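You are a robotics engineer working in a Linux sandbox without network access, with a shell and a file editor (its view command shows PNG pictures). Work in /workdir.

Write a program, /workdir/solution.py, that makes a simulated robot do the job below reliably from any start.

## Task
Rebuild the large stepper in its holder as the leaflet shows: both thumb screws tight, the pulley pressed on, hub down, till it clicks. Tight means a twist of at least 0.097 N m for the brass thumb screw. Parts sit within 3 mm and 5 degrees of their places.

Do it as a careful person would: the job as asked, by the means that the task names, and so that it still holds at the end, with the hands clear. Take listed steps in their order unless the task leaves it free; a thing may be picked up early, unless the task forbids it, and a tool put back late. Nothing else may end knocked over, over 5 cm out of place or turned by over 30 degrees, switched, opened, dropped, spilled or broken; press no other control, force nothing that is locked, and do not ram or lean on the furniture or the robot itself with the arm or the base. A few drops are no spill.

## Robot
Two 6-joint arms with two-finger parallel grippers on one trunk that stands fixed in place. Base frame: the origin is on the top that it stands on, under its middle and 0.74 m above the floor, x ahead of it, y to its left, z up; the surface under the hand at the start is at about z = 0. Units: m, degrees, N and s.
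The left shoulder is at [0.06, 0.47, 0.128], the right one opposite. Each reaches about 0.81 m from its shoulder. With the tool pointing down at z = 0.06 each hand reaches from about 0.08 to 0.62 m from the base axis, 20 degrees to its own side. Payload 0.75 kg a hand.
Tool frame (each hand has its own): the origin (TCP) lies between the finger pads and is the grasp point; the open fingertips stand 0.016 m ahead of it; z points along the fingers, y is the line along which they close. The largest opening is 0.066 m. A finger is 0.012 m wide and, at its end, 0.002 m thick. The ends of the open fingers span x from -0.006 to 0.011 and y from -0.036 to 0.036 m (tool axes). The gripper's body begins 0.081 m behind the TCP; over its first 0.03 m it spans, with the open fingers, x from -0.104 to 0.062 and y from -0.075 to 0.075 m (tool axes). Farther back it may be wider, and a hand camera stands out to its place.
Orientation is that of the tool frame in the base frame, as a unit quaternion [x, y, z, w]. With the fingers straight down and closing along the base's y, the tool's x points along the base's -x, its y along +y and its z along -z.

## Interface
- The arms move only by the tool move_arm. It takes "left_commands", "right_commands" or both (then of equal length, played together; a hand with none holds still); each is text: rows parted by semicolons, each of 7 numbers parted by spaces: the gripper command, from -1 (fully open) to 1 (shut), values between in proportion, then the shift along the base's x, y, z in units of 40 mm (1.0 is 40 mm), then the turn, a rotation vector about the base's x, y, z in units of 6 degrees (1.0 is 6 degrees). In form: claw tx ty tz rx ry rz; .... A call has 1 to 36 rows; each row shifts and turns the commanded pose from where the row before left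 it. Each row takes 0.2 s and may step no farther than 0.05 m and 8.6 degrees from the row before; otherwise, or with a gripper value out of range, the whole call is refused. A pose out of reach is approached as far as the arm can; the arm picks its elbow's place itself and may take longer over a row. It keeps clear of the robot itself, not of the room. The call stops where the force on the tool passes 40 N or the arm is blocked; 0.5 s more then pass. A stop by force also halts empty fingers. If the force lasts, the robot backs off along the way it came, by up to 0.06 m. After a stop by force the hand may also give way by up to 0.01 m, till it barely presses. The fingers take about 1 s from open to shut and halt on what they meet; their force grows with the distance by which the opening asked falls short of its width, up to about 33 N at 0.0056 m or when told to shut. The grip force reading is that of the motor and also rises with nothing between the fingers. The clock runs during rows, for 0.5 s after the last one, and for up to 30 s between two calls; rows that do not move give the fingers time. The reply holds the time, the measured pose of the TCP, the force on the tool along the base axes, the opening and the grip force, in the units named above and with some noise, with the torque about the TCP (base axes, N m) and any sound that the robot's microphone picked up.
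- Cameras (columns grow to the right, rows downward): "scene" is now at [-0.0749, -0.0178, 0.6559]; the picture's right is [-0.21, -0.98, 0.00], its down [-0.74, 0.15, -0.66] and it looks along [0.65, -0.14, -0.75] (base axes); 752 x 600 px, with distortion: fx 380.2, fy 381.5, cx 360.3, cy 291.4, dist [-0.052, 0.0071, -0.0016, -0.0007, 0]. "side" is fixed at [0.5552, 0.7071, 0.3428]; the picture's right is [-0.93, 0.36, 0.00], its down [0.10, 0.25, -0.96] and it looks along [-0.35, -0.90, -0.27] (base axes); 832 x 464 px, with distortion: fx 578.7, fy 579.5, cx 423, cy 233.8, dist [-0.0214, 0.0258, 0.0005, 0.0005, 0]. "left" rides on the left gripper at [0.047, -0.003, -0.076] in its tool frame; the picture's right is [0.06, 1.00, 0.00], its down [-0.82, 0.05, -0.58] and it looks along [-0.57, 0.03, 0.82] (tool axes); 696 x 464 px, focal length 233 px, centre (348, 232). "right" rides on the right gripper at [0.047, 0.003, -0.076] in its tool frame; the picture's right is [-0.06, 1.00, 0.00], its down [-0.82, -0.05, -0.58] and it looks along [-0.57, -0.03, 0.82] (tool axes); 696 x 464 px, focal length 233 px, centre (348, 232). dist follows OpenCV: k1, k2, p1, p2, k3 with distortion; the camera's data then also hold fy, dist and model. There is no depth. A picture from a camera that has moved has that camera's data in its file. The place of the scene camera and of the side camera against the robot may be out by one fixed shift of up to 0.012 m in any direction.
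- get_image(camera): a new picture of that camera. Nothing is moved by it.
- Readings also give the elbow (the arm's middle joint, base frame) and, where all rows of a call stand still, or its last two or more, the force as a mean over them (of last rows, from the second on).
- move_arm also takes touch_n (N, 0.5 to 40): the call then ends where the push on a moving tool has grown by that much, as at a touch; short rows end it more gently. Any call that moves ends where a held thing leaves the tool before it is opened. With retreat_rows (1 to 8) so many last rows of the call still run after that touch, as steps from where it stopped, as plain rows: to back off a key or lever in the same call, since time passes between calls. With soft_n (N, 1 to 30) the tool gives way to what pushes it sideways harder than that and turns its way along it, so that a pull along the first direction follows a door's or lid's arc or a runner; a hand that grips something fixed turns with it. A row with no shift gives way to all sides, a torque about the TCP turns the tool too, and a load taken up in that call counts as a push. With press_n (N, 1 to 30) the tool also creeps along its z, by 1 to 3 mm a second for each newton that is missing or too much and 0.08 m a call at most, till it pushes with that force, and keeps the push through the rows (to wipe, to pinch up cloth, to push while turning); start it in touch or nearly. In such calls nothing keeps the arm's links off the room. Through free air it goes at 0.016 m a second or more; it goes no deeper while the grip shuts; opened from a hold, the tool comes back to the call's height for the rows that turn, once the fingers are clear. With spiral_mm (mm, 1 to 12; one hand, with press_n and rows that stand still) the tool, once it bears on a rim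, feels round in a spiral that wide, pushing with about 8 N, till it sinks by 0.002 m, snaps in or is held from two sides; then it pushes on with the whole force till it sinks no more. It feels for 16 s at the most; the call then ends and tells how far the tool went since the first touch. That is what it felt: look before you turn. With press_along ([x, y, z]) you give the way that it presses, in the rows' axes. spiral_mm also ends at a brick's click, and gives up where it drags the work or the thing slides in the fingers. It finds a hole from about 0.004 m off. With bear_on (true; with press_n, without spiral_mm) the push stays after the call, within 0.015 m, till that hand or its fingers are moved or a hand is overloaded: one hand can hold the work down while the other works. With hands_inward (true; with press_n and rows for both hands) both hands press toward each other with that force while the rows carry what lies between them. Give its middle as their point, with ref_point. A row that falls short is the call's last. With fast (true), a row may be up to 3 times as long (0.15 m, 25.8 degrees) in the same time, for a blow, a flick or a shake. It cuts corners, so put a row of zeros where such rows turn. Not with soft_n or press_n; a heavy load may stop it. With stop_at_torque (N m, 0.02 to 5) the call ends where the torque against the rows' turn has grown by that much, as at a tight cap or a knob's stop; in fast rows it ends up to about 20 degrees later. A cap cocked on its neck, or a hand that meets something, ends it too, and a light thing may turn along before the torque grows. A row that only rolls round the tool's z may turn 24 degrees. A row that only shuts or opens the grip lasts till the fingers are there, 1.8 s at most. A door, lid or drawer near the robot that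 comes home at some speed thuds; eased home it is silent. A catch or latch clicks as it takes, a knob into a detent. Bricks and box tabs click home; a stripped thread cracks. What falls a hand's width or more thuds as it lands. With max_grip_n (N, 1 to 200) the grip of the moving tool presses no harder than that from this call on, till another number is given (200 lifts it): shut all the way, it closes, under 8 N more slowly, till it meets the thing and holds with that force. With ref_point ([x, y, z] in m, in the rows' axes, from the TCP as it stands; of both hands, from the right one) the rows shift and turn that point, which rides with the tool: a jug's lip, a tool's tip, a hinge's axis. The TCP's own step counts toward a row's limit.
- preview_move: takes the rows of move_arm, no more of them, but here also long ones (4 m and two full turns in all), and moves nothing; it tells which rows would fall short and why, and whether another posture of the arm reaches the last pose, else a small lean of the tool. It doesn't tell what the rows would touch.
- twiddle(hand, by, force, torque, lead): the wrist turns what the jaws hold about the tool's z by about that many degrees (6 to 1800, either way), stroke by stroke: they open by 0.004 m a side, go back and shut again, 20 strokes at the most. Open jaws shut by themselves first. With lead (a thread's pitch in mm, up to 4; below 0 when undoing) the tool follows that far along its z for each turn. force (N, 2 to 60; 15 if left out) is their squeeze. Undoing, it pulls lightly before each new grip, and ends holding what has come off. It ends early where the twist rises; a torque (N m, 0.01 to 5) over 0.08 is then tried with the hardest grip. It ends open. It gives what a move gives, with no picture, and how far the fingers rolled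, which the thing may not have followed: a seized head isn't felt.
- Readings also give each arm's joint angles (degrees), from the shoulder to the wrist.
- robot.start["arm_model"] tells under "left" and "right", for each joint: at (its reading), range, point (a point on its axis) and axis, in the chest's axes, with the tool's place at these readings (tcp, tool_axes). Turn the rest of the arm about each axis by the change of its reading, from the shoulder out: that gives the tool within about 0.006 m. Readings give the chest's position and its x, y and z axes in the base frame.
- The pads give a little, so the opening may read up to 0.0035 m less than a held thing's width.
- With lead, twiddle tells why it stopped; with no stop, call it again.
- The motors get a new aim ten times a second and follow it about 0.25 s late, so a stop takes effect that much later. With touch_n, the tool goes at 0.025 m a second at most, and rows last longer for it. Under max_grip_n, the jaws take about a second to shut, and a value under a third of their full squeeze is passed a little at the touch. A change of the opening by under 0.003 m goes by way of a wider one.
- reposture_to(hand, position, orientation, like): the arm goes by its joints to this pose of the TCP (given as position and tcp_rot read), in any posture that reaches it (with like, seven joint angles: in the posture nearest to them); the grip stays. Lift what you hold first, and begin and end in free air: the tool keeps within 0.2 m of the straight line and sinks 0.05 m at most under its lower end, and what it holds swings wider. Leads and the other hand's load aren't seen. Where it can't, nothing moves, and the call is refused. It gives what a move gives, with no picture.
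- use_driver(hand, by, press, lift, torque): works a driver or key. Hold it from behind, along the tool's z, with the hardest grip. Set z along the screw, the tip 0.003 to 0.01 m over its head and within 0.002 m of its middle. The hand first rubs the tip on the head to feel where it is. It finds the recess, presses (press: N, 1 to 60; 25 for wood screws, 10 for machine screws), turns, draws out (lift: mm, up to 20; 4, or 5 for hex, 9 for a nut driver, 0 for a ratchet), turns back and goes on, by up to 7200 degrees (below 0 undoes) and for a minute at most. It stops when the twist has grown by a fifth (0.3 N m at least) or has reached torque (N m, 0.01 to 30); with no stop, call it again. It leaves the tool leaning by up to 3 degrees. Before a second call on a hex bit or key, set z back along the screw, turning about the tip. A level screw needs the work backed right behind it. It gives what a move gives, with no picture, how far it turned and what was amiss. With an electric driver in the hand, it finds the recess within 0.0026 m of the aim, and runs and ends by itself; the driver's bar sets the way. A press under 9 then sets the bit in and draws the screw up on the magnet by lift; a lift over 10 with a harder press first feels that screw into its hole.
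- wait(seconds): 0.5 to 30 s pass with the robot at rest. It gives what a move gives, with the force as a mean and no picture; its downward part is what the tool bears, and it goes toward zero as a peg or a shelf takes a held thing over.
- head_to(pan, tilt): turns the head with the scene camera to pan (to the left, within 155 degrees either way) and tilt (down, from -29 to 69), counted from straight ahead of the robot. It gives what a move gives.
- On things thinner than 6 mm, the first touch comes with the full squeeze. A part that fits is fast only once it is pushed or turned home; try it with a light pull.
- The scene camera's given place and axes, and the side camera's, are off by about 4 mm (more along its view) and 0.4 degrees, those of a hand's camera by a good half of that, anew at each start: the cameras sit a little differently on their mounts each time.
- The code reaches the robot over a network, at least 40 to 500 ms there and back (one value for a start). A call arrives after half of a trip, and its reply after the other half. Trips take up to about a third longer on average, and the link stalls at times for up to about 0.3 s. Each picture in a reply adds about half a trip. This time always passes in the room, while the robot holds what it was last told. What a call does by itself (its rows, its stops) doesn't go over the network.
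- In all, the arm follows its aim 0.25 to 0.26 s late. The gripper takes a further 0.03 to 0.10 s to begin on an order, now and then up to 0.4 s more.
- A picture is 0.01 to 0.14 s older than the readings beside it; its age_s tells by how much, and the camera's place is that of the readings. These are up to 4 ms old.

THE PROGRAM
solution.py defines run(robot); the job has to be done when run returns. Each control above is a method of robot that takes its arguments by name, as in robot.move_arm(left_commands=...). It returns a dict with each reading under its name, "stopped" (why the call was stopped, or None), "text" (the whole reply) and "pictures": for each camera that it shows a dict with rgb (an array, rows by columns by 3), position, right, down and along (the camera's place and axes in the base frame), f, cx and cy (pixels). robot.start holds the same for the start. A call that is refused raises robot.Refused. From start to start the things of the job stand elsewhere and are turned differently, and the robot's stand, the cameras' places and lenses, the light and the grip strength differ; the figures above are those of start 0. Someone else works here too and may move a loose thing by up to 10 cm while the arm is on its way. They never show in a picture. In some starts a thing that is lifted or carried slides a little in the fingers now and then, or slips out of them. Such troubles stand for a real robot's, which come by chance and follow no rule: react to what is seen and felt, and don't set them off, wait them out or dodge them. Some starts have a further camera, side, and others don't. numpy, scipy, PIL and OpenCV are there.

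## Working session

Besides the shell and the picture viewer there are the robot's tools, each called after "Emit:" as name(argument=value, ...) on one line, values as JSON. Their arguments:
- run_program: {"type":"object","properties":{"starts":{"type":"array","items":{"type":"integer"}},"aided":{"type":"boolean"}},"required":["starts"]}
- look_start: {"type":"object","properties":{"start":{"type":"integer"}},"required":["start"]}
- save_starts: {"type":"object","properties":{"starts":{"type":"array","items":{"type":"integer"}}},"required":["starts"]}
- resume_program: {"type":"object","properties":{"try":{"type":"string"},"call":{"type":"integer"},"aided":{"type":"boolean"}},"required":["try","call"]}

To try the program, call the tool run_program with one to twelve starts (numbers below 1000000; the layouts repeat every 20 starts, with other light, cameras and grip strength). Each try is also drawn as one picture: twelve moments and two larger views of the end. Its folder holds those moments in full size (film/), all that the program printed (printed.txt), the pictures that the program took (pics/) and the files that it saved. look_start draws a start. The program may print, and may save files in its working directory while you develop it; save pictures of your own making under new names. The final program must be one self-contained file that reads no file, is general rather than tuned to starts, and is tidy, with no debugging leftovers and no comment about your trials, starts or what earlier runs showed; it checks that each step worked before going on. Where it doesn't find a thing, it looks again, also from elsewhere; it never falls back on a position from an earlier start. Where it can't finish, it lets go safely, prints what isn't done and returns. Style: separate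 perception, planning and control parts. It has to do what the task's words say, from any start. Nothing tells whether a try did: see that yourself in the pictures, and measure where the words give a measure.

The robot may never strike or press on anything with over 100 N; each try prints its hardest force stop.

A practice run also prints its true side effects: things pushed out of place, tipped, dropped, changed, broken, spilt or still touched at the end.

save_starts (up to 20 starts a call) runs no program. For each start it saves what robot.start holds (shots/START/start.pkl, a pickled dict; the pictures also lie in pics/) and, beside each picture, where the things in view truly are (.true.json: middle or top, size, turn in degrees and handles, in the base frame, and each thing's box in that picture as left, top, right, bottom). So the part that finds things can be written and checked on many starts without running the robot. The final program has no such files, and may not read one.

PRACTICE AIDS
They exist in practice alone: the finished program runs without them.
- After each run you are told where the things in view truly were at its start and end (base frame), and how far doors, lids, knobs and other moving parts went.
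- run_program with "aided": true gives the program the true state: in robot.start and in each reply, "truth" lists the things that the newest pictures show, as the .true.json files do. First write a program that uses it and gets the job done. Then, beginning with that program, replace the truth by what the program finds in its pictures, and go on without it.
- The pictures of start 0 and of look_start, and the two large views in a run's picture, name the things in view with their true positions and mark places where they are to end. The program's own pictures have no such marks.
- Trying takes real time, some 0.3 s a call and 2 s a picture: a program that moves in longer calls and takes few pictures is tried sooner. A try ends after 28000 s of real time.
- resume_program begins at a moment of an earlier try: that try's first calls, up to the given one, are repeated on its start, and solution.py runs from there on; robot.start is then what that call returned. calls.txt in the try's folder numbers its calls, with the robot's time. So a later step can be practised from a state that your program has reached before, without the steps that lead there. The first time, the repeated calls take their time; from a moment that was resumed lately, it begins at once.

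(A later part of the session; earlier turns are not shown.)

Emit:
run_program(starts=[720,722,723,725,727,729,731,732,735,736,737,738], aided=true)

```text
start 720: the program ran to its end; ended at 1051 s after 658 calls; force stops 0; side effects: none; picture: runs/032_start720/film.png
truly, at the start (base frame, m): motor holder middle [0.42, 0.038, 0.009], turned -176.0 degrees; rear end cap middle [0.292, 0.219, 0.018], turned -18.0 degrees; wound stator middle [0.415, 0.257, 0.029], turned 68.0 degrees; toothed rotor middle [0.314, -0.292, 0.016], turned 3.0 degrees; front end cap middle [0.302, 0.048, 0.01], turned -6.0 degrees; brass thumb screw middle [0.423, -0.189, 0.049], turned -87.0 degrees; brass thumb screw middle [0.363, -0.192, 0.049], turned -87.0 degrees; blue belt pulley middle [0.273, -0.02, 0.009], turned -55.0 degrees; large stepper parts board middle [0.356, -0.14, 0.022], turned -87.0 degrees; large stepper parts board middle [0.391, 0.224, 0.005], turned -77.0 degrees; large stepper leaflet middle [0.63, 0.05, 0.133], turned -90.0 degrees
truly, at the end (base frame, m): motor holder middle [0.42, 0.038, 0.009], turned -176.0 degrees; rear end cap middle [0.42, 0.042, 0.021], turned -176.0 degrees; wound stator middle [0.42, 0.039, 0.048], turned 4.0 degrees; toothed rotor middle [0.42, 0.038, 0.064], turned -114.0 degrees; front end cap middle [0.42, 0.038, 0.076], turned -176.0 degrees; brass thumb screw middle [0.44, 0.061, 0.061], turned -85.0 degrees; brass thumb screw middle [0.4, 0.015, 0.061], turned 137.0 degrees; blue belt pulley middle [0.42, 0.038, 0.097], turned 142.0 degrees; large stepper parts board middle [0.392, 0.223, 0.005], turned -77.0 degrees; large stepper parts board middle [0.355, -0.141, 0.022], turned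 -88.0 degrees; orange t-shirt middle [0.353, 0.593, 0.048], its own corners (two of the hem, then the upper outer ends) [[0.447, 0.601, 0.008], [0.342, 0.573, 0.006], [0.433, 0.722, 0.016], [0.422, 0.533, 0.005]], the middle of its top edge [0.242, 0.625, 0.009], 12% lying open; white laundry basket middle [0.455, 0.615, 0.043], turned -90.0 degrees; large stepper leaflet middle [0.63, 0.05, 0.133], turned -90.0 degrees; green t-shirt middle [0.561, 0.621, 0.05], its own corners (two of the hem, then the upper outer ends) [[0.463, 0.664, 0.006], [0.495, 0.646, 0.005], [0.464, 0.581, 0.034], [0.465, 0.596, 0.008]], the middle of its top edge [0.62, 0.6, 0.082], 13% lying open
Trouble: X dropped the front end cap
Trouble: X dropped the thumb screw
Trouble: X dropped the pulley
END left 0 twists [0.15, 0.17] calls 659 robot 1050 s real 1581 s cpu 86 s

start 722: the program ran to its end; ended at 1069 s after 698 calls; force stops 0; side effects: none; picture: runs/032_start722/film.png
truly, at the start (base frame, m): motor holder middle [0.278, 0.045, 0.009], turned 160.0 degrees; rear end cap middle [0.476, 0.255, 0.015], turned 92.0 degrees; wound stator middle [0.195, 0.273, 0.02], turned -12.0 degrees; toothed rotor middle [0.259, -0.166, 0.052], turned 153.0 degrees; front end cap middle [0.263, -0.081, 0.019], turned -80.0 degrees; brass thumb screw middle [0.42, -0.182, 0.049], turned -90.0 degrees; brass thumb screw middle [0.36, -0.182, 0.049], turned -90.0 degrees; blue belt pulley middle [0.36, -0.116, 0.018], turned 53.0 degrees; large stepper parts board middle [0.355, -0.13, 0.022], turned -90.0 degrees; large stepper parts board middle [0.355, 0.23, 0.005], turned -90.0 degrees; large stepper leaflet middle [0.591, -0.03, 0.133], turned -95.0 degrees
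truly, at the end (base frame, m): motor holder middle [0.278, 0.045, 0.009], turned 160.0 degrees; rear end cap middle [0.279, 0.049, 0.021], turned 160.0 degrees; wound stator middle [0.278, 0.045, 0.048], turned -20.0 degrees; toothed rotor middle [0.278, 0.046, 0.064], turned -131.0 degrees; front end cap middle [0.278, 0.045, 0.076], turned 160.0 degrees; brass thumb screw middle [0.305, 0.059, 0.061], turned -162.0 degrees; brass thumb screw middle [0.25, 0.033, 0.061], turned -124.0 degrees; blue belt pulley middle [0.278, 0.046, 0.097], turned -123.0 degrees; large stepper parts board middle [0.355, 0.23, 0.005], turned -90.0 degrees; large stepper parts board middle [0.355, -0.13, 0.022], turned -90.0 degrees; orange t-shirt middle [0.353, 0.593, 0.048], its own corners (two of the hem, then the upper outer ends) [[0.447, 0.601, 0.008], [0.342, 0.573, 0.006], [0.433, 0.722, 0.016], [0.422, 0.533, 0.005]], the middle of its top edge [0.242, 0.625, 0.009], 12% lying open; large stepper leaflet middle [0.591, -0.03, 0.133], turned -95.0 degrees; white laundry basket middle [0.455, 0.615, 0.043], turned -90.0 degrees; green t-shirt middle [0.561, 0.621, 0.05], its own corners (two of the hem, then the upper outer ends) [[0.463, 0.664, 0.006], [0.495, 0.646, 0.005], [0.464, 0.581, 0.034], [0.465, 0.596, 0.008]], the middle of its top edge [0.62, 0.6, 0.082], 13% lying open
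Trouble: the right arm was stopped: stopped in row 1 (right hand): the held thing left the tool; the commanded pose is now the measured one
Trouble: X dropped the rotor
Trouble: X dropped the front end cap
Trouble: the front end cap isn't where it should be
Trouble: X dropped the pulley
END left 0 twists [0.158, 0.167] calls 699 robot 1069 s real 1626 s cpu 94 s

start 723: the program ran to its end; ended at 471 s after 256 calls; force stops 0; side effects: none; picture: runs/032_start723/film.png
truly, at the start (base frame, m): motor holder middle [0.377, 0.052, 0.009], turned -91.0 degrees; rear end cap middle [0.318, 0.315, 0.018], turned 111.0 degrees; wound stator middle [0.141, 0.109, 0.02], turned 94.0 degrees; toothed rotor middle [0.379, 0.164, 0.052], turned -94.0 degrees; front end cap middle [0.517, -0.25, 0.01], turned -132.0 degrees; brass thumb screw middle [0.4, -0.215, 0.049], turned -94.0 degrees; brass thumb screw middle [0.34, -0.211, 0.049], turned -94.0 degrees; blue belt pulley middle [0.482, 0.082, 0.009], turned -35.0 degrees; large stepper parts board middle [0.355, 0.23, 0.005], turned -90.0 degrees; large stepper parts board middle [0.339, -0.159, 0.022], turned -94.0 degrees; large stepper leaflet middle [0.63, 0.05, 0.133], turned -90.0 degrees
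truly, at the end (base frame, m): motor holder middle [0.377, 0.052, 0.009], turned -91.0 degrees; rear end cap middle [0.374, 0.053, 0.021], turned -91.0 degrees; wound stator middle [0.377, 0.052, 0.048], turned 90.0 degrees; toothed rotor middle [0.377, 0.052, 0.064], turned -110.0 degrees; front end cap middle [0.377, 0.052, 0.076], turned -90.0 degrees; brass thumb screw middle [0.398, 0.031, 0.066], turned 12.0 degrees; brass thumb screw middle [0.373, -0.028, 0.012], turned -21.0 degrees; blue belt pulley middle [0.482, 0.082, 0.009], turned -35.0 degrees; large stepper parts board middle [0.355, 0.23, 0.005], turned -90.0 degrees; large stepper parts board middle [0.339, -0.159, 0.022], turned -94.0 degrees; orange t-shirt middle [0.353, 0.592, 0.048], its own corners (two of the hem, then the upper outer ends) [[0.447, 0.601, 0.008], [0.343, 0.573, 0.006], [0.434, 0.721, 0.016], [0.422, 0.533, 0.005]], the middle of its top edge [0.243, 0.625, 0.009], 12% lying open; white laundry basket middle [0.455, 0.615, 0.043], turned -90.0 degrees; large stepper leaflet middle [0.63, 0.05, 0.133], turned -90.0 degrees; green t-shirt middle [0.561, 0.621, 0.05], its own corners (two of the hem, then the upper outer ends) [[0.463, 0.664, 0.006], [0.495, 0.645, 0.005], [0.464, 0.581, 0.034], [0.465, 0.596, 0.008]], the middle of its top edge [0.62, 0.6, 0.082], 13% lying open
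Trouble: X dropped the rear end cap
Trouble: the stator isn't where it should be
Trouble: X dropped the thumb screw
Trouble: the thumb screw isn't where it should be
Trouble: no hand can take the thumb screw
Trouble: no hand can take the thumb screw
Trouble: no hand can take the thumb screw
Trouble: no hand can take the thumb screw
Trouble: no hand can take the thumb screw
Trouble: no hand can take the thumb screw
Not done: install the thumb screw.
Not done: tighten the thumb screw.
Not done: tighten the thumb screw.
Not done: install the pulley.
END left 4 twists [] calls 257 robot 471 s real 607 s cpu 41 s

start 725: the program ran to its end; ended at 872 s after 619 calls; force stops 0; side effects: none; picture: runs/032_start725/film.png
truly, at the start (base frame, m): motor holder middle [0.406, -0.057, 0.009], turned -94.0 degrees; rear end cap middle [0.242, 0.056, 0.016], turned 125.0 degrees; wound stator middle [0.381, 0.207, 0.029], turned 118.0 degrees; toothed rotor middle [0.177, -0.025, 0.043], turned 122.0 degrees; front end cap middle [0.168, -0.209, 0.01], turned -136.0 degrees; brass thumb screw middle [0.437, -0.292, 0.049], turned -87.0 degrees; brass thumb screw middle [0.377, -0.295, 0.049], turned -87.0 degrees; blue belt pulley middle [0.312, -0.267, 0.018], turned 72.0 degrees; large stepper parts board middle [0.353, 0.131, 0.005], turned -86.0 degrees; large stepper parts board middle [0.37, -0.244, 0.022], turned -87.0 degrees; large stepper leaflet middle [0.625, -0.019, 0.133], turned -90.0 degrees; orange t-shirt middle [0.353, 0.493, 0.048], its own corners (two of the hem, then the upper outer ends) [[0.447, 0.501, 0.008], [0.342, 0.473, 0.006], [0.433, 0.622, 0.016], [0.422, 0.433, 0.005]], the middle of its top edge [0.242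, 0.525, 0.009], 12% lying open
truly, at the end (base frame, m): motor holder middle [0.406, -0.058, 0.009], turned -94.0 degrees; rear end cap middle [0.403, -0.057, 0.021], turned -95.0 degrees; wound stator middle [0.406, -0.058, 0.048], turned 86.0 degrees; toothed rotor middle [0.406, -0.058, 0.064], turned 100.0 degrees; front end cap middle [0.406, -0.058, 0.076], turned 86.0 degrees; brass thumb screw middle [0.426, -0.081, 0.061], turned 108.0 degrees; brass thumb screw middle [0.386, -0.035, 0.061], turned -160.0 degrees; blue belt pulley middle [0.463, -0.141, 0.011], turned 106.0 degrees; large stepper parts board middle [0.37, -0.244, 0.022], turned -87.0 degrees; orange t-shirt middle [0.353, 0.493, 0.048], its own corners (two of the hem, then the upper outer ends) [[0.447, 0.501, 0.008], [0.342, 0.473, 0.006], [0.433, 0.622, 0.016], [0.422, 0.433, 0.005]], the middle of its top edge [0.242, 0.525, 0.009], 12% lying open; large stepper parts board middle [0.353, 0.131, 0.005], turned -86.0 degrees; white laundry basket middle [0.455, 0.515, 0.043], turned -90.0 degrees; green t-shirt middle [0.561, 0.521, 0.05], its own corners (two of the hem, then the upper outer ends) [[0.463, 0.564, 0.006], [0.495, 0.546, 0.005], [0.464, 0.481, 0.034], [0.465, 0.496, 0.008]], the middle of its top edge [0.62, 0.5, 0.082], 13% lying open; large stepper leaflet middle [0.625, -0.019, 0.133], turned -90.0 degrees
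Trouble: X dropped the front end cap
Trouble: X dropped the thumb screw
Trouble: X dropped the pulley
Trouble: the pulley isn't where it was seen
Trouble: no hand can take the pulley
Trouble: no hand can take the pulley
Trouble: no hand can take the pulley
Trouble: no hand can take the pulley
Trouble: no hand can take the pulley
Not done: install the pulley.
END left 1 twists [0.164, 0.166] calls 620 robot 872 s real 1354 s cpu 62 s

start 727: the program ran to its end; ended at 593 s after 341 calls; force stops 0; side effects: none; picture: runs/032_start727/film.png
truly, at the start (base frame, m): motor holder middle [0.44, 0.049, 0.009], turned 80.0 degrees; rear end cap middle [0.268, 0.235, 0.018], turned 133.0 degrees; wound stator middle [0.459, 0.206, 0.027], turned -34.0 degrees; toothed rotor middle [0.261, 0.085, 0.043], turned 3.0 degrees; front end cap middle [0.205, -0.136, 0.01], turned 99.0 degrees; brass thumb screw middle [0.444, -0.215, 0.049], turned -94.0 degrees; brass thumb screw middle [0.385, -0.21, 0.049], turned -94.0 degrees; blue belt pulley middle [0.238, -0.208, 0.009], turned 123.0 degrees; large stepper parts board middle [0.383, -0.158, 0.022], turned -94.0 degrees; large stepper parts board middle [0.349, 0.241, 0.005], turned -99.0 degrees; large stepper leaflet middle [0.623, 0.034, 0.133], turned -91.0 degrees
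truly, at the end (base frame, m): motor holder middle [0.44, 0.049, 0.009], turned 79.0 degrees; rear end cap middle [0.444, 0.049, 0.021], turned 79.0 degrees; wound stator middle [0.441, 0.049, 0.048], turned -101.0 degrees; toothed rotor middle [0.441, 0.049, 0.064], turned 20.0 degrees; front end cap middle [0.441, 0.049, 0.076], turned 78.0 degrees; brass thumb screw middle [0.424, 0.074, 0.066], turned -47.0 degrees; brass thumb screw middle [0.465, -0.016, 0.015], turned 133.0 degrees; blue belt pulley middle [0.238, -0.208, 0.009], turned 123.0 degrees; large stepper parts board middle [0.348, 0.242, 0.005], turned -99.0 degrees; large stepper parts board middle [0.383, -0.159, 0.022], turned -95.0 degrees; orange t-shirt middle [0.353, 0.593, 0.048], its own corners (two of the hem, then the upper outer ends) [[0.447, 0.601, 0.008], [0.342, 0.573, 0.006], [0.433, 0.722, 0.016], [0.422, 0.533, 0.005]], the middle of its top edge [0.242, 0.625, 0.009], 12% lying open; white laundry basket middle [0.455, 0.615, 0.043], turned -90.0 degrees; large stepper leaflet middle [0.623, 0.034, 0.133], turned -91.0 degrees; green t-shirt middle [0.561, 0.621, 0.05], its own corners (two of the hem, then the upper outer ends) [[0.463, 0.664, 0.006], [0.495, 0.646, 0.005], [0.464, 0.581, 0.034], [0.465, 0.596, 0.008]], the middle of its top edge [0.62, 0.6, 0.082], 13% lying open
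Trouble: X dropped the rear end cap
Trouble: X dropped the thumb screw
Trouble: the thumb screw isn't where it should be
Trouble: the thumb screw isn't where it should be
Trouble: the thumb screw isn't where it should be
Trouble: the thumb screw isn't where it should be
Trouble: the thumb screw isn't where it should be
Trouble: the thumb screw isn't where it should be
Trouble: the thumb screw isn't where it should be
Trouble: the thumb screw isn't where it should be
Trouble: the thumb screw isn't where it should be
Not done: install the thumb screw.
Not done: tighten the thumb screw.
Not done: tighten the thumb screw.
Not done: install the pulley.
END left 4 twists [] calls 342 robot 593 s real 824 s cpu 58 s

start 729: the program ran to its end; ended at 1031 s after 660 calls; force stops 0; side effects: none; picture: runs/032_start729/film.png
truly, at the start (base frame, m): motor holder middle [0.36, 0.046, 0.009], turned 23.0 degrees; rear end cap middle [0.4, 0.325, 0.018], turned -174.0 degrees; wound stator middle [0.209, 0.09, 0.02], turned -95.0 degrees; toothed rotor middle [0.236, -0.153, 0.043], turned -173.0 degrees; front end cap middle [0.463, -0.304, 0.01], turned -126.0 degrees; brass thumb screw middle [0.42, -0.182, 0.049], turned -90.0 degrees; brass thumb screw middle [0.36, -0.182, 0.049], turned -90.0 degrees; blue belt pulley middle [0.275, 0.175, 0.018], turned -177.0 degrees; large stepper parts board middle [0.341, 0.256, 0.005], turned -82.0 degrees; large stepper leaflet middle [0.579, 0.071, 0.133], turned -91.0 degrees; large stepper parts board middle [0.355, -0.13, 0.022], turned -90.0 degrees
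truly, at the end (base frame, m): motor holder middle [0.36, 0.046, 0.009], turned 23.0 degrees; rear end cap middle [0.361, 0.043, 0.021], turned 22.0 degrees; wound stator middle [0.36, 0.046, 0.048], turned -158.0 degrees; toothed rotor middle [0.36, 0.046, 0.064], turned 56.0 degrees; front end cap middle [0.36, 0.046, 0.076], turned -158.0 degrees; brass thumb screw middle [0.348, 0.018, 0.061], turned -115.0 degrees; brass thumb screw middle [0.372, 0.074, 0.061], turned -88.0 degrees; blue belt pulley middle [0.36, 0.046, 0.097], turned 66.0 degrees; large stepper parts board middle [0.342, 0.256, 0.005], turned -82.0 degrees; large stepper parts board middle [0.355, -0.132, 0.022], turned -90.0 degrees; orange t-shirt middle [0.353, 0.592, 0.048], its own corners (two of the hem, then the upper outer ends) [[0.447, 0.601, 0.008], [0.343, 0.573, 0.006], [0.434, 0.721, 0.016], [0.422, 0.533, 0.005]], the middle of its top edge [0.243, 0.625, 0.009], 12% lying open; large stepper leaflet middle [0.579, 0.071, 0.133], turned -91.0 degrees; white laundry basket middle [0.455, 0.615, 0.043], turned -90.0 degrees; green t-shirt middle [0.561, 0.621, 0.05], its own corners (two of the hem, then the upper outer ends) [[0.463, 0.664, 0.006], [0.495, 0.645, 0.005], [0.464, 0.581, 0.034], [0.465, 0.596, 0.008]], the middle of its top edge [0.62, 0.6, 0.082], 13% lying open
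Trouble: X dropped the rear end cap
Trouble: X dropped the rotor
Trouble: the rotor isn't where it was seen
Trouble: X dropped the pulley
END left 0 twists [0.16, 0.151] calls 661 robot 1031 s real 1564 s cpu 89 s

start 731: the program ran to its end; ended at 1179 s after 624 calls; force stops 0; side effects: none; picture: runs/032_start731/film.png
truly, at the start (base frame, m): motor holder middle [0.36, -0.013, 0.009], turned -88.0 degrees; rear end cap middle [0.186, -0.052, 0.009], turned 84.0 degrees; wound stator middle [0.176, 0.044, 0.02], turned -149.0 degrees; toothed rotor middle [0.367, 0.058, 0.023], turned 21.0 degrees; front end cap middle [0.2, -0.225, 0.019], turned -102.0 degrees; brass thumb screw middle [0.354, -0.252, 0.049], turned -88.0 degrees; brass thumb screw middle [0.294, -0.253, 0.049], turned -88.0 degrees; blue belt pulley middle [0.42, -0.216, 0.009], turned -65.0 degrees; large stepper leaflet middle [0.568, 0.028, 0.133], turned -87.0 degrees; large stepper parts board middle [0.3, 0.183, 0.005], turned -90.0 degrees; large stepper parts board middle [0.287, -0.202, 0.022], turned -88.0 degrees
truly, at the end (base frame, m): motor holder middle [0.36, -0.013, 0.009], turned -88.0 degrees; rear end cap middle [0.357, -0.013, 0.021], turned -89.0 degrees; wound stator middle [0.36, -0.013, 0.048], turned -88.0 degrees; toothed rotor middle [0.36, -0.013, 0.064], turned 31.0 degrees; front end cap middle [0.36, -0.013, 0.076], turned -89.0 degrees; brass thumb screw middle [0.338, 0.008, 0.061], turned 63.0 degrees; brass thumb screw middle [0.382, -0.034, 0.061], turned -159.0 degrees; blue belt pulley middle [0.36, -0.013, 0.097], turned 13.0 degrees; large stepper parts board middle [0.287, -0.202, 0.022], turned -88.0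 degrees; large stepper parts board middle [0.3, 0.183, 0.005], turned -90.0 degrees; orange t-shirt middle [0.303, 0.542, 0.048], its own corners (two of the hem, then the upper outer ends) [[0.397, 0.551, 0.008], [0.293, 0.523, 0.006], [0.383, 0.671, 0.016], [0.372, 0.483, 0.005]], the middle of its top edge [0.193, 0.575, 0.008], 12% lying open; white laundry basket middle [0.405, 0.565, 0.043], turned -90.0 degrees; green t-shirt middle [0.511, 0.571, 0.05], its own corners (two of the hem, then the upper outer ends) [[0.413, 0.614, 0.006], [0.445, 0.595, 0.005], [0.414, 0.531, 0.034], [0.415, 0.546, 0.008]], the middle of its top edge [0.57, 0.55, 0.082], 13% lying open; large stepper leaflet middle [0.568, 0.028, 0.133], turned -87.0 degrees
Trouble: the stator isn't where it should be
Trouble: X dropped the front end cap
Trouble: the rotor has left its place
Trouble: X dropped the thumb screw
Trouble: the right arm was stopped: stopped in row 21 (right hand): the held thing left the tool; the commanded pose is now the measured one
Trouble: X dropped the pulley
END left 0 twists [0.174, 0.164] calls 625 robot 1179 s real 1827 s cpu 79 s

start 732: the program ran to its end; ended at 710 s after 349 calls; force stops 0; side effects: none; picture: runs/032_start732/film.png
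truly, at the start (base frame, m): motor holder middle [0.373, 0.05, 0.009], turned -89.0 degrees; rear end cap middle [0.369, 0.178, 0.018], turned -96.0 degrees; wound stator middle [0.454, 0.26, 0.029], turned -100.0 degrees; toothed rotor middle [0.491, 0.06, 0.043], turned -116.0 degrees; front end cap middle [0.243, -0.195, 0.017], turned 35.0 degrees; brass thumb screw middle [0.419, -0.191, 0.049], turned -95.0 degrees; brass thumb screw middle [0.359, -0.186, 0.049], turned -95.0 degrees; blue belt pulley middle [0.273, 0.06, 0.009], turned 160.0 degrees; large stepper parts board middle [0.359, -0.134, 0.022], turned -95.0 degrees; large stepper parts board middle [0.404, 0.23, 0.005], turned -93.0 degrees; large stepper leaflet middle [0.63, 0.05, 0.133], turned -90.0 degrees
truly, at the end (base frame, m): motor holder middle [0.373, 0.05, 0.009], turned -89.0 degrees; rear end cap middle [0.37, 0.05, 0.021], turned -89.0 degrees; wound stator middle [0.374, 0.05, 0.048], turned -90.0 degrees; toothed rotor middle [0.373, 0.05, 0.064], turned -137.0 degrees; front end cap middle [0.373, 0.05, 0.076], turned -90.0 degrees; brass thumb screw middle [0.418, -0.192, 0.049], turned -95.0 degrees; brass thumb screw middle [0.427, 0.021, 0.016], turned -74.0 degrees; blue belt pulley middle [0.214, 0.116, 0.009], turned 167.0 degrees; large stepper parts board middle [0.404, 0.23, 0.005], turned -93.0 degrees; large stepper parts board middle [0.358, -0.134, 0.022], turned -95.0 degrees; orange t-shirt middle [0.353, 0.592, 0.048], its own corners (two of the hem, then the upper outer ends) [[0.447, 0.601, 0.008], [0.343, 0.573, 0.006], [0.434, 0.721, 0.016], [0.422, 0.533, 0.005]], the middle of its top edge [0.243, 0.625, 0.009], 12% lying open; white laundry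 basket middle [0.455, 0.615, 0.043], turned -90.0 degrees; large stepper leaflet middle [0.63, 0.05, 0.133], turned -90.0 degrees
Trouble: the left arm was stopped: stopped in row 17 (left hand): the held thing left the tool; the commanded pose is now the measured one
Trouble: the left arm was stopped: stopped in row 7 (left hand): the held thing left the tool; the commanded pose is now the measured one
Trouble: the left arm was stopped: stopped in row 7 (left hand): the held thing left the tool; the commanded pose is now the measured one
Trouble: the front end cap isn't where it was seen
Trouble: X dropped the front end cap
Trouble: the rotor has left its place
Trouble: X dropped the thumb screw
Trouble: no hand can take the thumb screw
Trouble: no hand can take the thumb screw
Trouble: no hand can take the thumb screw
Trouble: no hand can take the thumb screw
Trouble: no hand can take the thumb screw
Trouble: no hand can take the thumb screw
Not done: install the thumb screw.
Not done: install the thumb screw.
Not done: tighten the thumb screw.
Not done: tighten the thumb screw.
Not done: install the pulley.
END left 5 twists [] calls 350 robot 710 s real 878 s cpu 92 s

start 735: the program ran to its end; ended at 766 s after 567 calls; force stops 0; side effects: none; picture: runs/032_start735/film.png
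truly, at the start (base frame, m): motor holder middle [0.228, 0.035, 0.009], turned 12.0 degrees; rear end cap middle [0.351, 0.317, 0.017], turned 152.0 degrees; wound stator middle [0.383, 0.161, 0.029], turned -59.0 degrees; toothed rotor middle [0.244, -0.158, 0.052], turned 96.0 degrees; front end cap middle [0.409, 0.047, 0.01], turned 134.0 degrees; brass thumb screw middle [0.384, -0.187, 0.049], turned -78.0 degrees; brass thumb screw middle [0.326, -0.2, 0.049], turned -78.0 degrees; blue belt pulley middle [0.216, 0.137, 0.009], turned 163.0 degrees; large stepper parts board middle [0.313, 0.23, 0.005], turned -97.0 degrees; large stepper leaflet middle [0.58, 0.05, 0.133], turned -90.0 degrees; large stepper parts board middle [0.309, -0.151, 0.022], turned -78.0 degrees
truly, at the end (base frame, m): motor holder middle [0.228, 0.035, 0.009], turned 12.0 degrees; rear end cap middle [0.229, 0.032, 0.021], turned 11.0 degrees; wound stator middle [0.228, 0.035, 0.048], turned -169.0 degrees; toothed rotor middle [0.228, 0.035, 0.064], turned 109.0 degrees; front end cap middle [0.228, 0.035, 0.076], turned -168.0 degrees; brass thumb screw middle [0.211, 0.01, 0.061], turned -95.0 degrees; brass thumb screw middle [0.245, 0.06, 0.061], turned -103.0 degrees; blue belt pulley middle [0.228, 0.035, 0.097], turned -97.0 degrees; large stepper parts board middle [0.313, 0.23, 0.005], turned -97.0 degrees; large stepper parts board middle [0.309, -0.151, 0.022], turned -78.0 degrees; orange t-shirt middle [0.303, 0.592, 0.048], its own corners (two of the hem, then the upper outer ends) [[0.397, 0.601, 0.008], [0.293, 0.573, 0.006], [0.384, 0.721, 0.016], [0.372, 0.533, 0.005]], the middle of its top edge [0.193, 0.625, 0.009], 12% lying open; large stepper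 leaflet middle [0.58, 0.05, 0.133], turned -90.0 degrees; white laundry basket middle [0.405, 0.615, 0.043], turned -90.0 degrees; green t-shirt middle [0.511, 0.621, 0.05], its own corners (two of the hem, then the upper outer ends) [[0.413, 0.664, 0.006], [0.445, 0.645, 0.005], [0.414, 0.581, 0.034], [0.415, 0.596, 0.008]], the middle of its top edge [0.57, 0.6, 0.082], 13% lying open
Trouble: X dropped the rotor
Trouble: the rotor isn't where it should be
Trouble: X dropped the front end cap
Trouble: X dropped the pulley
END left 0 twists [0.161, 0.149] calls 568 robot 766 s real 1243 s cpu 48 s

start 736: the program ran to its end; ended at 99 s after 38 calls; force stops 0; side effects: none; picture: runs/032_start736/film.png
truly, at the start (base frame, m): motor holder middle [0.403, 0.047, 0.009], turned -105.0 degrees; rear end cap middle [0.278, 0.249, 0.018], turned 91.0 degrees; wound stator middle [0.277, 0.093, 0.02], turned -93.0 degrees; toothed rotor middle [0.412, -0.288, 0.043], turned -85.0 degrees; front end cap middle [0.19, 0.075, 0.01], turned -136.0 degrees; brass thumb screw middle [0.42, -0.182, 0.049], turned -90.0 degrees; brass thumb screw middle [0.36, -0.182, 0.049], turned -90.0 degrees; blue belt pulley middle [0.499, 0.063, 0.009], turned 172.0 degrees; large stepper parts board middle [0.355, -0.13, 0.022], turned -90.0 degrees; large stepper parts board middle [0.363, 0.231, 0.005], turned -87.0 degrees; large stepper leaflet middle [0.625, 0.017, 0.133], turned -90.0 degrees
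truly, at the end (base frame, m): motor holder middle [0.403, 0.047, 0.009], turned -105.0 degrees; rear end cap middle [0.155, 0.13, 0.009], turned -53.0 degrees; wound stator middle [0.278, 0.093, 0.02], turned -93.0 degrees; toothed rotor middle [0.412, -0.288, 0.043], turned -85.0 degrees; front end cap middle [0.19, 0.075, 0.01], turned -136.0 degrees; brass thumb screw middle [0.42, -0.182, 0.049], turned -90.0 degrees; brass thumb screw middle [0.36, -0.182, 0.049], turned -90.0 degrees; blue belt pulley middle [0.499, 0.063, 0.009], turned 172.0 degrees; large stepper parts board middle [0.363, 0.231, 0.005], turned -87.0 degrees; large stepper parts board middle [0.355, -0.13, 0.022], turned -90.0 degrees; orange t-shirt middle [0.353, 0.593, 0.048], its own corners (two of the hem, then the upper outer ends) [[0.447, 0.601, 0.008], [0.342, 0.573, 0.006], [0.433, 0.722, 0.016], [0.422, 0.533, 0.005]], the middle of its top edge [0.242, 0.625, 0.009], 12% lying open; white laundry basket middle [0.455, 0.615, 0.043], turned -90.0 degrees; large stepper leaflet middle [0.625, 0.017, 0.133], turned -90.0 degrees; green t-shirt middle [0.561, 0.621, 0.05], its own corners (two of the hem, then the upper outer ends) [[0.463, 0.664, 0.006], [0.495, 0.646, 0.005], [0.464, 0.581, 0.034], [0.465, 0.596, 0.008]], the middle of its top edge [0.62, 0.6, 0.082], 13% lying open
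Trouble: X dropped the rear end cap
Trouble: no hand can take the rear end cap
Trouble: no hand can take the rear end cap
Trouble: no hand can take the rear end cap
Trouble: no hand can take the rear end cap
Trouble: no hand can take the rear end cap
Trouble: no hand can take the rear end cap
Not done: install the rear end cap.
Not done: install the stator.
Not done: install the rotor.
Not done: install the front end cap.
Not done: install the thumb screw.
Not done: install the thumb screw.
Not done: tighten the thumb screw.
Not done: tighten the thumb screw.
Not done: install the pulley.
END left 9 twists [] calls 39 robot 88 s real 134 s cpu 25 s

start 737: the program ran to its end; ended at 1255 s after 677 calls; force stops 0; side effects: none; picture: runs/032_start737/film.png
truly, at the start (base frame, m): motor holder middle [0.447, 0.048, 0.009], turned -102.0 degrees; rear end cap middle [0.171, 0.258, 0.009], turned 175.0 degrees; wound stator middle [0.415, 0.289, 0.029], turned 52.0 degrees; toothed rotor middle [0.299, 0.063, 0.043], turned 6.0 degrees; front end cap middle [0.224, 0.109, 0.01], turned 94.0 degrees; brass thumb screw middle [0.42, -0.182, 0.049], turned -90.0 degrees; brass thumb screw middle [0.36, -0.182, 0.049], turned -90.0 degrees; blue belt pulley middle [0.241, -0.287, 0.009], turned -160.0 degrees; large stepper parts board middle [0.355, -0.13, 0.022], turned -90.0 degrees; large stepper parts board middle [0.384, 0.235, 0.005], turned -84.0 degrees; large stepper leaflet middle [0.632, 0.041, 0.133], turned -90.0 degrees; orange t-shirt middle [0.353, 0.593, 0.048], its own corners (two of the hem, then the upper outer ends) [[0.447, 0.601, 0.008], [0.342, 0.573, 0.006], [0.433, 0.722, 0.016], [0.422, 0.533, 0.005]],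 the middle of its top edge [0.242, 0.625, 0.009], 12% lying open
truly, at the end (base frame, m): motor holder middle [0.447, 0.048, 0.009], turned -102.0 degrees; rear end cap middle [0.444, 0.049, 0.021], turned -103.0 degrees; wound stator middle [0.447, 0.048, 0.048], turned 77.0 degrees; toothed rotor middle [0.447, 0.048, 0.064], turned 45.0 degrees; front end cap middle [0.447, 0.048, 0.076], turned -103.0 degrees; brass thumb screw middle [0.431, 0.074, 0.061], turned -47.0 degrees; brass thumb screw middle [0.463, 0.022, 0.061], turned -93.0 degrees; blue belt pulley middle [0.447, 0.048, 0.097], turned 7.0 degrees; large stepper parts board middle [0.384, 0.235, 0.005], turned -84.0 degrees; large stepper parts board middle [0.355, -0.131, 0.022], turned -90.0 degrees; orange t-shirt middle [0.353, 0.593, 0.048], its own corners (two of the hem, then the upper outer ends) [[0.447, 0.601, 0.008], [0.342, 0.573, 0.006], [0.433, 0.722, 0.016], [0.422, 0.533, 0.005]], the middle of its top edge [0.242, 0.625, 0.009], 12% lying open; white laundry basket middle [0.455, 0.615, 0.043], turned -90.0 degrees; large stepper leaflet middle [0.632, 0.041, 0.133], turned -90.0 degrees
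Trouble: X dropped the rotor
Trouble: the rotor isn't where it should be
Trouble: the rotor isn't where it was seen
Trouble: the rotor isn't where it was seen
Trouble: the rotor isn't where it was seen
Trouble: the rotor isn't where it was seen
Trouble: X dropped the front end cap
Trouble: X dropped the pulley
END left 0 twists [0.186, 0.177] calls 678 robot 1255 s real 1921 s cpu 127 s

start 738: the program ran to its end; ended at 1088 s after 622 calls; force stops 0; side effects: none; picture: runs/032_start738/film.png
truly, at the start (base frame, m): motor holder middle [0.339, 0.034, 0.009], turned -176.0 degrees; rear end cap middle [0.472, 0.287, 0.018], turned -80.0 degrees; wound stator middle [0.428, 0.178, 0.029], turned 93.0 degrees; toothed rotor middle [0.332, 0.177, 0.052], turned 4.0 degrees; front end cap middle [0.164, -0.092, 0.01], turned 29.0 degrees; brass thumb screw middle [0.429, -0.196, 0.049], turned -91.0 degrees; brass thumb screw middle [0.369, -0.194, 0.049], turned -91.0 degrees; blue belt pulley middle [0.197, -0.21, 0.009], turned -149.0 degrees; large stepper parts board middle [0.365, -0.142, 0.022], turned -91.0 degrees; large stepper parts board middle [0.36, 0.255, 0.005], turned -97.0 degrees; large stepper leaflet middle [0.59, -0.001, 0.133], turned -90.0 degrees
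truly, at the end (base frame, m): motor holder middle [0.339, 0.034, 0.009], turned -176.0 degrees; rear end cap middle [0.339, 0.038, 0.021], turned -176.0 degrees; wound stator middle [0.34, 0.035, 0.048], turned 4.0 degrees; toothed rotor middle [0.34, 0.034, 0.064], turned 80.0 degrees; front end cap middle [0.34, 0.034, 0.076], turned 3.0 degrees; brass thumb screw middle [0.32, 0.012, 0.061], turned -158.0 degrees; brass thumb screw middle [0.36, 0.057, 0.061], turned -164.0 degrees; blue belt pulley middle [0.34, 0.034, 0.097], turned 155.0 degrees; large stepper parts board middle [0.36, 0.258, 0.005], turned -97.0 degrees; large stepper parts board middle [0.364, -0.142, 0.022], turned -91.0 degrees; orange t-shirt middle [0.353, 0.592, 0.048], its own corners (two of the hem, then the upper outer ends) [[0.447, 0.601, 0.008], [0.343, 0.573, 0.006], [0.434, 0.721, 0.016], [0.422, 0.533, 0.005]], the middle of its top edge [0.243, 0.625, 0.009], 12% lying open; white laundry basket middle [0.455, 0.615, 0.043], turned -90.0 degrees; large stepper leaflet middle [0.59, -0.001, 0.133], turned -90.0 degrees; green t-shirt middle [0.561, 0.621, 0.05], its own corners (two of the hem, then the upper outer ends) [[0.463, 0.664, 0.006], [0.495, 0.645, 0.005], [0.464, 0.581, 0.034], [0.465, 0.596, 0.008]], the middle of its top edge [0.62, 0.6, 0.082], 13% lying open
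Trouble: X dropped the rotor
Trouble: the rotor isn't where it was seen
Trouble: X dropped the front end cap
Trouble: the rotor has left its place
END left 0 twists [0.173, 0.141] calls 623 robot 1088 s real 1711 s cpu 73 s
```

```bash
cd /workdir && cat src/g_planning.py
```

```text
# =============================================================================
# Planning: which hand takes a part and how, and the ways between
# =============================================================================
TRAVEL_HEIGHT = 0.128       # above the upright screws and the finished motor
ARRIVAL = 18                # mm; how far above its first gate a part arrives
PAD_MIDDLE = 3.0            # mm; along the tool's x
STEEPEST = 57 * DEG         # the most that the tool is tilted
TWIST_OPENING = 25 * MM     # clear of a screw's head and of the shaft beside it
TRUNK = np.c_[circle(0.045, count=8)[0], np.full(8, 0.6)]


def tool_pose(heading, tilt):
    """The fingers point down, or by tilt towards the heading; the camera is then on the under side."""
    return turn(Z * heading) @ turn(Y * (np.pi - tilt))


def slant(T):
    """How far a tool pose is from pointing down."""
    return np.pi - tilt_of(T)


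def raised(T, height):
    return pose(Z * height) @ T


@dataclass(eq=False)
class Grip:
    """A way to hold a part, in the part's frame."""
    T: np.ndarray           # the tool's pose
    touch: np.ndarray       # the point between the fingertips
    width: float

    @property
    def approach_opening(self):
        return min(FULL_OPENING, self.width + 20 * MM)


def release_opening(width):
    return min(FULL_OPENING, width + 9 * MM)


def top_grip(kind, heading, tilt):
    """Takes an upright part with the fingertips as low as they may go."""
    T = tool_pose(heading, tilt)
    low, high = kind.grip
    tip = np.array([PAD_MIDDLE, 0, FINGERTIP])
    sag = carry(T, tip)[2] - carry(T, finger_section(0, 1, 0))[:, 2].min()
    touch = tip - Z * min(3.0, (high - low) / 3)
    return Grip(pose((Z * (low + sag - carry(T, tip)[2]) - carry(T, touch) * [1, 1, 0]) * MM) @ T, Z * low * MM, kind.width * MM)


def waist_grip(kind, heading, tilt):
    """Takes a part round its middle, however it lies."""
    pad = np.array([PAD_MIDDLE, 0, FINGERTIP - np.clip(min(kind.girth, kind.height) / 5, 3, 6)])
    return Grip(pose(Z * kind.waist * MM) @ tool_pose(heading, tilt) @ pose(-pad * MM), Z * kind.waist * MM, kind.girth * MM)


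def end_grip(heading, side):
    """Takes a lying rotor by its bearings' outer faces, which stay free when it has rolled against something."""
    middle, pad = Z * ROTOR_LENGTH / 2 * MM, np.array([PAD_MIDDLE, 0, FINGERTIP + 7])
    return Grip(pose(middle) @ tool_pose(heading, np.pi / 2) @ turn(Z * side * np.pi / 2) @ pose(-pad * MM), middle, ROTOR_LENGTH * MM)


def twist_grip(heading, tilt, roll):
    """Takes a thumb screw's head halfway between the pads' middle and the axis that the wrist rolls about."""
    low = SCREW.grip[0]
    T = pose(Z * (low + 3) * MM) @ tool_pose(heading, tilt) @ turn(Z * roll) @ pose(np.array([-PAD_MIDDLE / 2, 0, 3 - FINGERTIP]) * MM)
    return Grip(T, Z * low * MM, SCREW.width * MM)


def grips(kind, T):
    """The ways to take a part that rests at T."""
    headings = np.array((90, 270) if kind is REAR_CAP else range(0, 360, 90 if kind.symmetry else 20)) * DEG    # never on the plug
    if is_upright(T):
        return [top_grip(kind, heading, tilt * DEG) for heading in headings for tilt in (-15, 0, 10, 20, 30, 38, 45)]
    if not kind.symmetry and quarters_tipped(T) == 1:
        headings = np.arctan2(T[2, 1], T[2, 0]) + np.array([0, np.pi])
    found = [waist_grip(kind, heading, tilt * DEG) for heading in headings for tilt in range(-180, 180, 5)]
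    if kind is ROTOR:
        found += [end_grip(heading * DEG, side) for heading in range(0, 360, 10) for side in (1, -1)]
    return [grip for grip in found if slant(T @ grip.T) < STEEPEST]


@functools.lru_cache(maxsize=32)
def gripper_points(opening):
    """Points all over the fingers, and over the gripper's body up to the wrist, in the tool's frame."""
    fingers = np.vstack([finger_section(opening, side, back) for side in (1, -1) for back in (0, 6, 14, 24, 36, 50, 64)])
    across = np.linspace(-75, 75, 11)
    front = [(x, y, -81) for x in np.linspace(-104, 62, 12) for y in across]
    sides = [(x, y, z) for x in (-104, 62) for y in across for z in (-96, -111)]
    wrist = [(*point, z) for point in circle(45, count=8)[0] for z in (-150, -200)]
    return fingers * MM, np.array(front + sides + wrist) * MM


class Obstacles:
    """The table's things as outlines with heights, and the leaflet as a slope."""

    def __init__(self, bodies, leaflet):
        """bodies: the corners of each convex body, and how far they may be off."""
        self.leaflet = leaflet
        self.columns = [(ConvexHull(corners[:, :2]).equations, corners[:, 2].max(), doubt) for corners, doubt in bodies]
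        self.boxes = np.array([np.r_[corners[:, :2].min(axis=0), corners.max(axis=0)] for corners, _ in bodies])

    def clearance(self, points, matters=0.03):
        """How far the points keep from everything, up to the distance that matters."""
        low, high = points.min(axis=0) - matters, points.max(axis=0) + matters
        near = (self.boxes[:, :2] < high[:2]).all(axis=1) & (self.boxes[:, 2:] > low).all(axis=1)
        gaps = [np.maximum((points[:, :2] @ sides[:, :2].T + sides[:, 2]).max(axis=1) - doubt, points[:, 2] - top).min()
                for sides, top, doubt in itertools.compress(self.columns, near)]
        return min(gaps + [matters, self.leaflet.clearance(points).min()])


def strain(hand, T):
    """How near a pose brings the arm to its limits: 0 is easy, infinite is out of the question."""
    _, shoulder, elbow, forearm, pitch, roll = hand.angles_for(T) / DEG
    bend = elbow - hand.linkage.crank / DEG
    margins = np.array([(bend - 14) / 36, (shoulder + 24) / 10, (67 - shoulder) / 6, (80 - abs(forearm)) / 35,
                        (pitch - 15) / 20, (121 - pitch) / 8, (166 - abs(roll)) / 20])
    return np.inf if margins.min() < 0 else float((np.clip(1 - margins, 0, 1) ** 2).sum() * 3 + abs(roll) / 1200)


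def crowding(obstacles, T, opening):
    """The same for how near the gripper comes to other things, and its body to the boards."""
    fingers, body = (carry(T, group) for group in gripper_points(opening))
    fingers, body = obstacles.clearance(fingers) / MM, min(obstacles.clearance(body), body[:, 2].min() - BOARD_HEIGHT) / MM
    if fingers < 0.5 or body < 5:
        return np.inf
    return 2 * np.clip(1 - fingers / 8, 0, 1) ** 2 + 3 * np.clip(1 - body / 25, 0, 1) ** 2


def pose_cost(hand, T, rise, obstacles, opening):
    """The cost of coming down to a tool pose from rise above it."""
    cost = strain(hand, T) if slant(T) < STEEPEST else np.inf
    cost = cost if cost == np.inf else max(cost, strain(hand, raised(T, rise)))
    camera_over = T[2, 0] > 0.1
    return cost if cost == np.inf else cost + crowding(obstacles, T, opening) + slant(T) ** 2 + 0.25 * camera_over


def overhang(shape, T, tool):
    """How far a tool pose has to rise for the fingertips to be level with the top of a shape."""
    return carry(T, np.vstack(shape.skin))[:, 2].max() - carry(tool, gripper_points(0.0)[0])[:, 2].min()


@dataclass
class Plan:
    cost: float
    hand: Hand
    grip: Grip


def cheapest(options, cost=lambda option: option.cost):
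    return min((option for option in options if cost(option) < np.inf), key=cost, default=None)


class Planner:
    """Finds ways for one part, from where it rests to its seat or to a better place on the table."""
    DETOUR = 8.0        # the cost of handling it once more

    def __init__(self, hands, kind, seat, obstacles, places):
        self.hands, self.kind, self.seat, self.obstacles, self.places = hands, kind, seat, obstacles, places
        self.settings = {}

    def takings(self, T, options):
        """Every hand and grip that can take it from T, the easiest first."""
        plans = [Plan(pose_cost(hand, T @ grip.T, overhang(self.kind.shape, T, T @ grip.T) + 0.03, self.obstacles,
                                grip.approach_opening), hand, grip) for hand in self.hands for grip in options]
        return sorted((plan for plan in plans if plan.cost < np.inf), key=lambda plan: plan.cost)

    def setting(self, hand, hold, width):
        """The cost of setting it on its seat with the tool at hold in its frame, and its best turn there."""
        kind = self.kind
        options = [(pose_cost(hand, self.seat @ turn(Z * yaw) @ hold, (kind.gates[0] + ARRIVAL) * MM, self.obstacles,
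                              release_opening(width)), yaw)
                   for yaw in np.arange(0, 360, 360 // kind.symmetry if kind.symmetry else 15) * DEG]
        return min(options)

    def transfer(self, T):
        """The easiest way to take it from T straight to its seat, or None. Only a screw goes there from lying."""
        def total(plan):
            key = (plan.hand, *np.round(plan.grip.T[:3] if self.kind.symmetry else plan.grip.T[2:3], 3).ravel())
            if key not in self.settings:
                self.settings[key] = self.setting(plan.hand, plan.grip.T, plan.grip.width)[0]
            return Plan(plan.cost + self.settings[key], plan.hand, plan.grip)
        options = [grip for grip in grips(self.kind, T) if slant(grip.T) < STEEPEST] if is_upright(T) or self.kind is SCREW else []
        return cheapest(map(total, self.takings(T, options)))

    def rests(self, hold, quarters):
        """Its poses on a floor, tipped by so many quarter turns, that the tool at hold in its frame can give it."""
        kind, by_ends = self.kind, abs(hold[2, 1]) > 0.7
        if quarters not in {SCREW: (1,), ROTOR: (0, 1)}.get(kind, (0, 1, 2)):
            return []
        heading = np.arctan2(hold[1, 2], hold[0, 2]) if by_ends else np.arctan2(-hold[0, 1], hold[1, 1])
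        heading -= wrap(heading, np.pi / 2) * bool(kind.symmetry)
        found = [pose(X * np.sin(tipped) * (kind.waist - kind.height / 2) * MM) @ kind.rest(tipped) @ turn(-Z * heading)
                 for tipped in ((np.pi / 2, -np.pi / 2) if quarters == 1 else (quarters * np.pi / 2,))]
        return [rest for rest in found
                if slant(rest @ hold) < STEEPEST and carry(rest @ hold, gripper_points(0.0)[1])[:, 2].min() > 8 * MM
                and not (kind is REAR_CAP and rest[2, 1] > 0.5)]     # not on its plug

    def outlook(self, T):
        """What is left to do once it rests at T."""
        quarters = quarters_tipped(T)
        if not quarters or self.kind is SCREW:
            plan = self.transfer(T)
            return plan.cost if plan else np.inf
        plans = self.takings(T, [grip for grip in grips(self.kind, T)[::2] if self.rests(grip.T, quarters - 1)])
        return plans[0].cost + quarters * self.DETOUR if plans else np.inf

    def free_places(self, lying, count):
        """Places with room for it, near the seat but not too near, and apart from each other."""
        radius = (np.hypot(self.kind.girth, self.kind.height if lying else self.kind.girth) / 2 + 13) * MM
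        chosen = []
        for point, room in sorted(self.places, key=lambda place: np.linalg.norm(place[0] - self.seat[:3, 3])):
            if (room > radius and self.obstacles.clearance(point[None], 0.1) > radius
                    and all(np.linalg.norm(point - other) > 0.06 for other in chosen)):
                chosen.append(point)
        return chosen[:count]

    def puttings(self, hand, hold, width, quarters):
        """The poses on the table that it can be given with this hold, each with its cost, the easiest first."""
        options = []
        for rest, point in itertools.product(self.rests(hold, quarters), self.free_places(quarters == 1, 12)):
            goals = [standing(*point, yaw * DEG) @ rest for yaw in range(0, 360, 30)]
            costs = [(pose_cost(hand, goal @ hold, 0.06, self.obstacles, release_opening(width)), goal) for goal in goals]
            options += costs if quarters else [min(costs, key=lambda option: option[0])]
        return sorted((option for option in options if option[0] < np.inf), key=lambda option: option[0])

    def putting(self, hand, hold, width, ways=(0, 1, 2)):
        """The best of those poses, as near upright as can be done, with the cost of all that follows. Or None."""
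        for quarters in ways:
            options = self.puttings(hand, hold, width, quarters)[:(5, 60, 20)[quarters]]
            best = cheapest([(cost + self.outlook(goal), goal) for cost, goal in options], lambda option: option[0])
            if best:
                return best
        return None

    def relay(self, T):
        """The easiest way to take it from T to a place where it rests better, or None."""
        takings = self.takings(T, grips(self.kind, T))
        for quarters in range(quarters_tipped(T) + 1):
            able = sorted((plan for plan in takings if self.rests(plan.grip.T, quarters)),
                          key=lambda plan: plan.cost + (slant(plan.grip.T) - quarters * np.pi / 2) ** 2)
            tried = ((plan, self.putting(plan.hand, plan.grip.T, plan.grip.width, [quarters])) for plan in able[:20])
            found = (Plan(plan.cost + putting[0], plan.hand, plan.grip) for plan, putting in tried if putting)
            best = cheapest(itertools.islice(found, 3 if quarters else 8))
            if best:
                return best
        return None


def plan_twist(hands, screw, obstacles):
    """The hand that turns a screw, and its heading and tilt in the screw's frame: as upright as the reach allows."""
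    options = []
    for hand, tilt in itertools.product(hands, np.arange(0, 16, 2) * DEG):
        heading = np.arctan2(*(screw.T[:3, 3] - hand.linkage.shoulder)[1::-1]) - yaw_of(screw.T)
        cost = pose_cost(hand, screw.T @ twist_grip(heading, tilt, 0.0).T, 0.0, obstacles, TWIST_OPENING)
        options.append((cost + (tilt / (6 * DEG)) ** 2, hand, heading, tilt))
    return cheapest(options, lambda option: option[0])


def plan_viewpoint(hand, point, distance, obstacles, swings, oblique):
    """An easy tool pose with the point that far ahead of the fingers, and its cost. oblique: it should show the sides."""
    bearing = np.arctan2(*(point - hand.linkage.shoulder)[1::-1])
    options = []
    for swung, tilt in itertools.product(np.array(swings) * DEG, np.array([0, 12, 24, 36, 46]) * DEG):
        T = pose(point) @ tool_pose(bearing + swung, tilt) @ pose((-0.02, 0, -distance))
        options.append((pose_cost(hand, T, 0.0, obstacles, FULL_OPENING) + 0.1 * swung ** 2
                        + oblique * (tilt / (12 * DEG) - 3) ** 2, T))
    return min(options, key=lambda option: option[0])[::-1]


def within_reach(linkage, T):
    """The pose, drawn level towards the shoulder if the arm would be stretched."""
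    wrist = T[:3, 3] - T[:3, 2] * linkage.hand - linkage.shoulder
    farthest = np.sqrt(max((0.98 * (linkage.upper + linkage.fore)) ** 2 - wrist[2] ** 2, 0.01))
    level = wrist * [1, 1, 0]
    return pose(-unit(level) * max(0.0, np.linalg.norm(level) - farthest)) @ T


def plan_route(hand, goal, load):
    """Tool poses from over here to over the goal, above everything. load is points in the tool's frame."""
    start, linkage = hand.T, hand.linkage
    points = np.vstack([*gripper_points(hand.opening), *load])
    first, last = hand.angles, hand.angles_for(goal)
    wrists = [T[:3, 3] - T[:3, 2] * linkage.hand for T in (start, goal)]
    count = int(max(np.abs(last - first).max() / (10 * DEG), np.linalg.norm(wrists[1] - wrists[0]) / 0.04)) + 2
    route = []
    for share in np.linspace(0, 1, count):
        T = hand.pose_for(first + share * (last - first))
        T[:3, 3] = wrists[0] + share * (wrists[1] - wrists[0]) + T[:3, 2] * linkage.hand
        route.append(within_reach(linkage, raised(T, max(0.0, TRAVEL_HEIGHT - carry(T, points)[:, 2].min()))))
    return route
```

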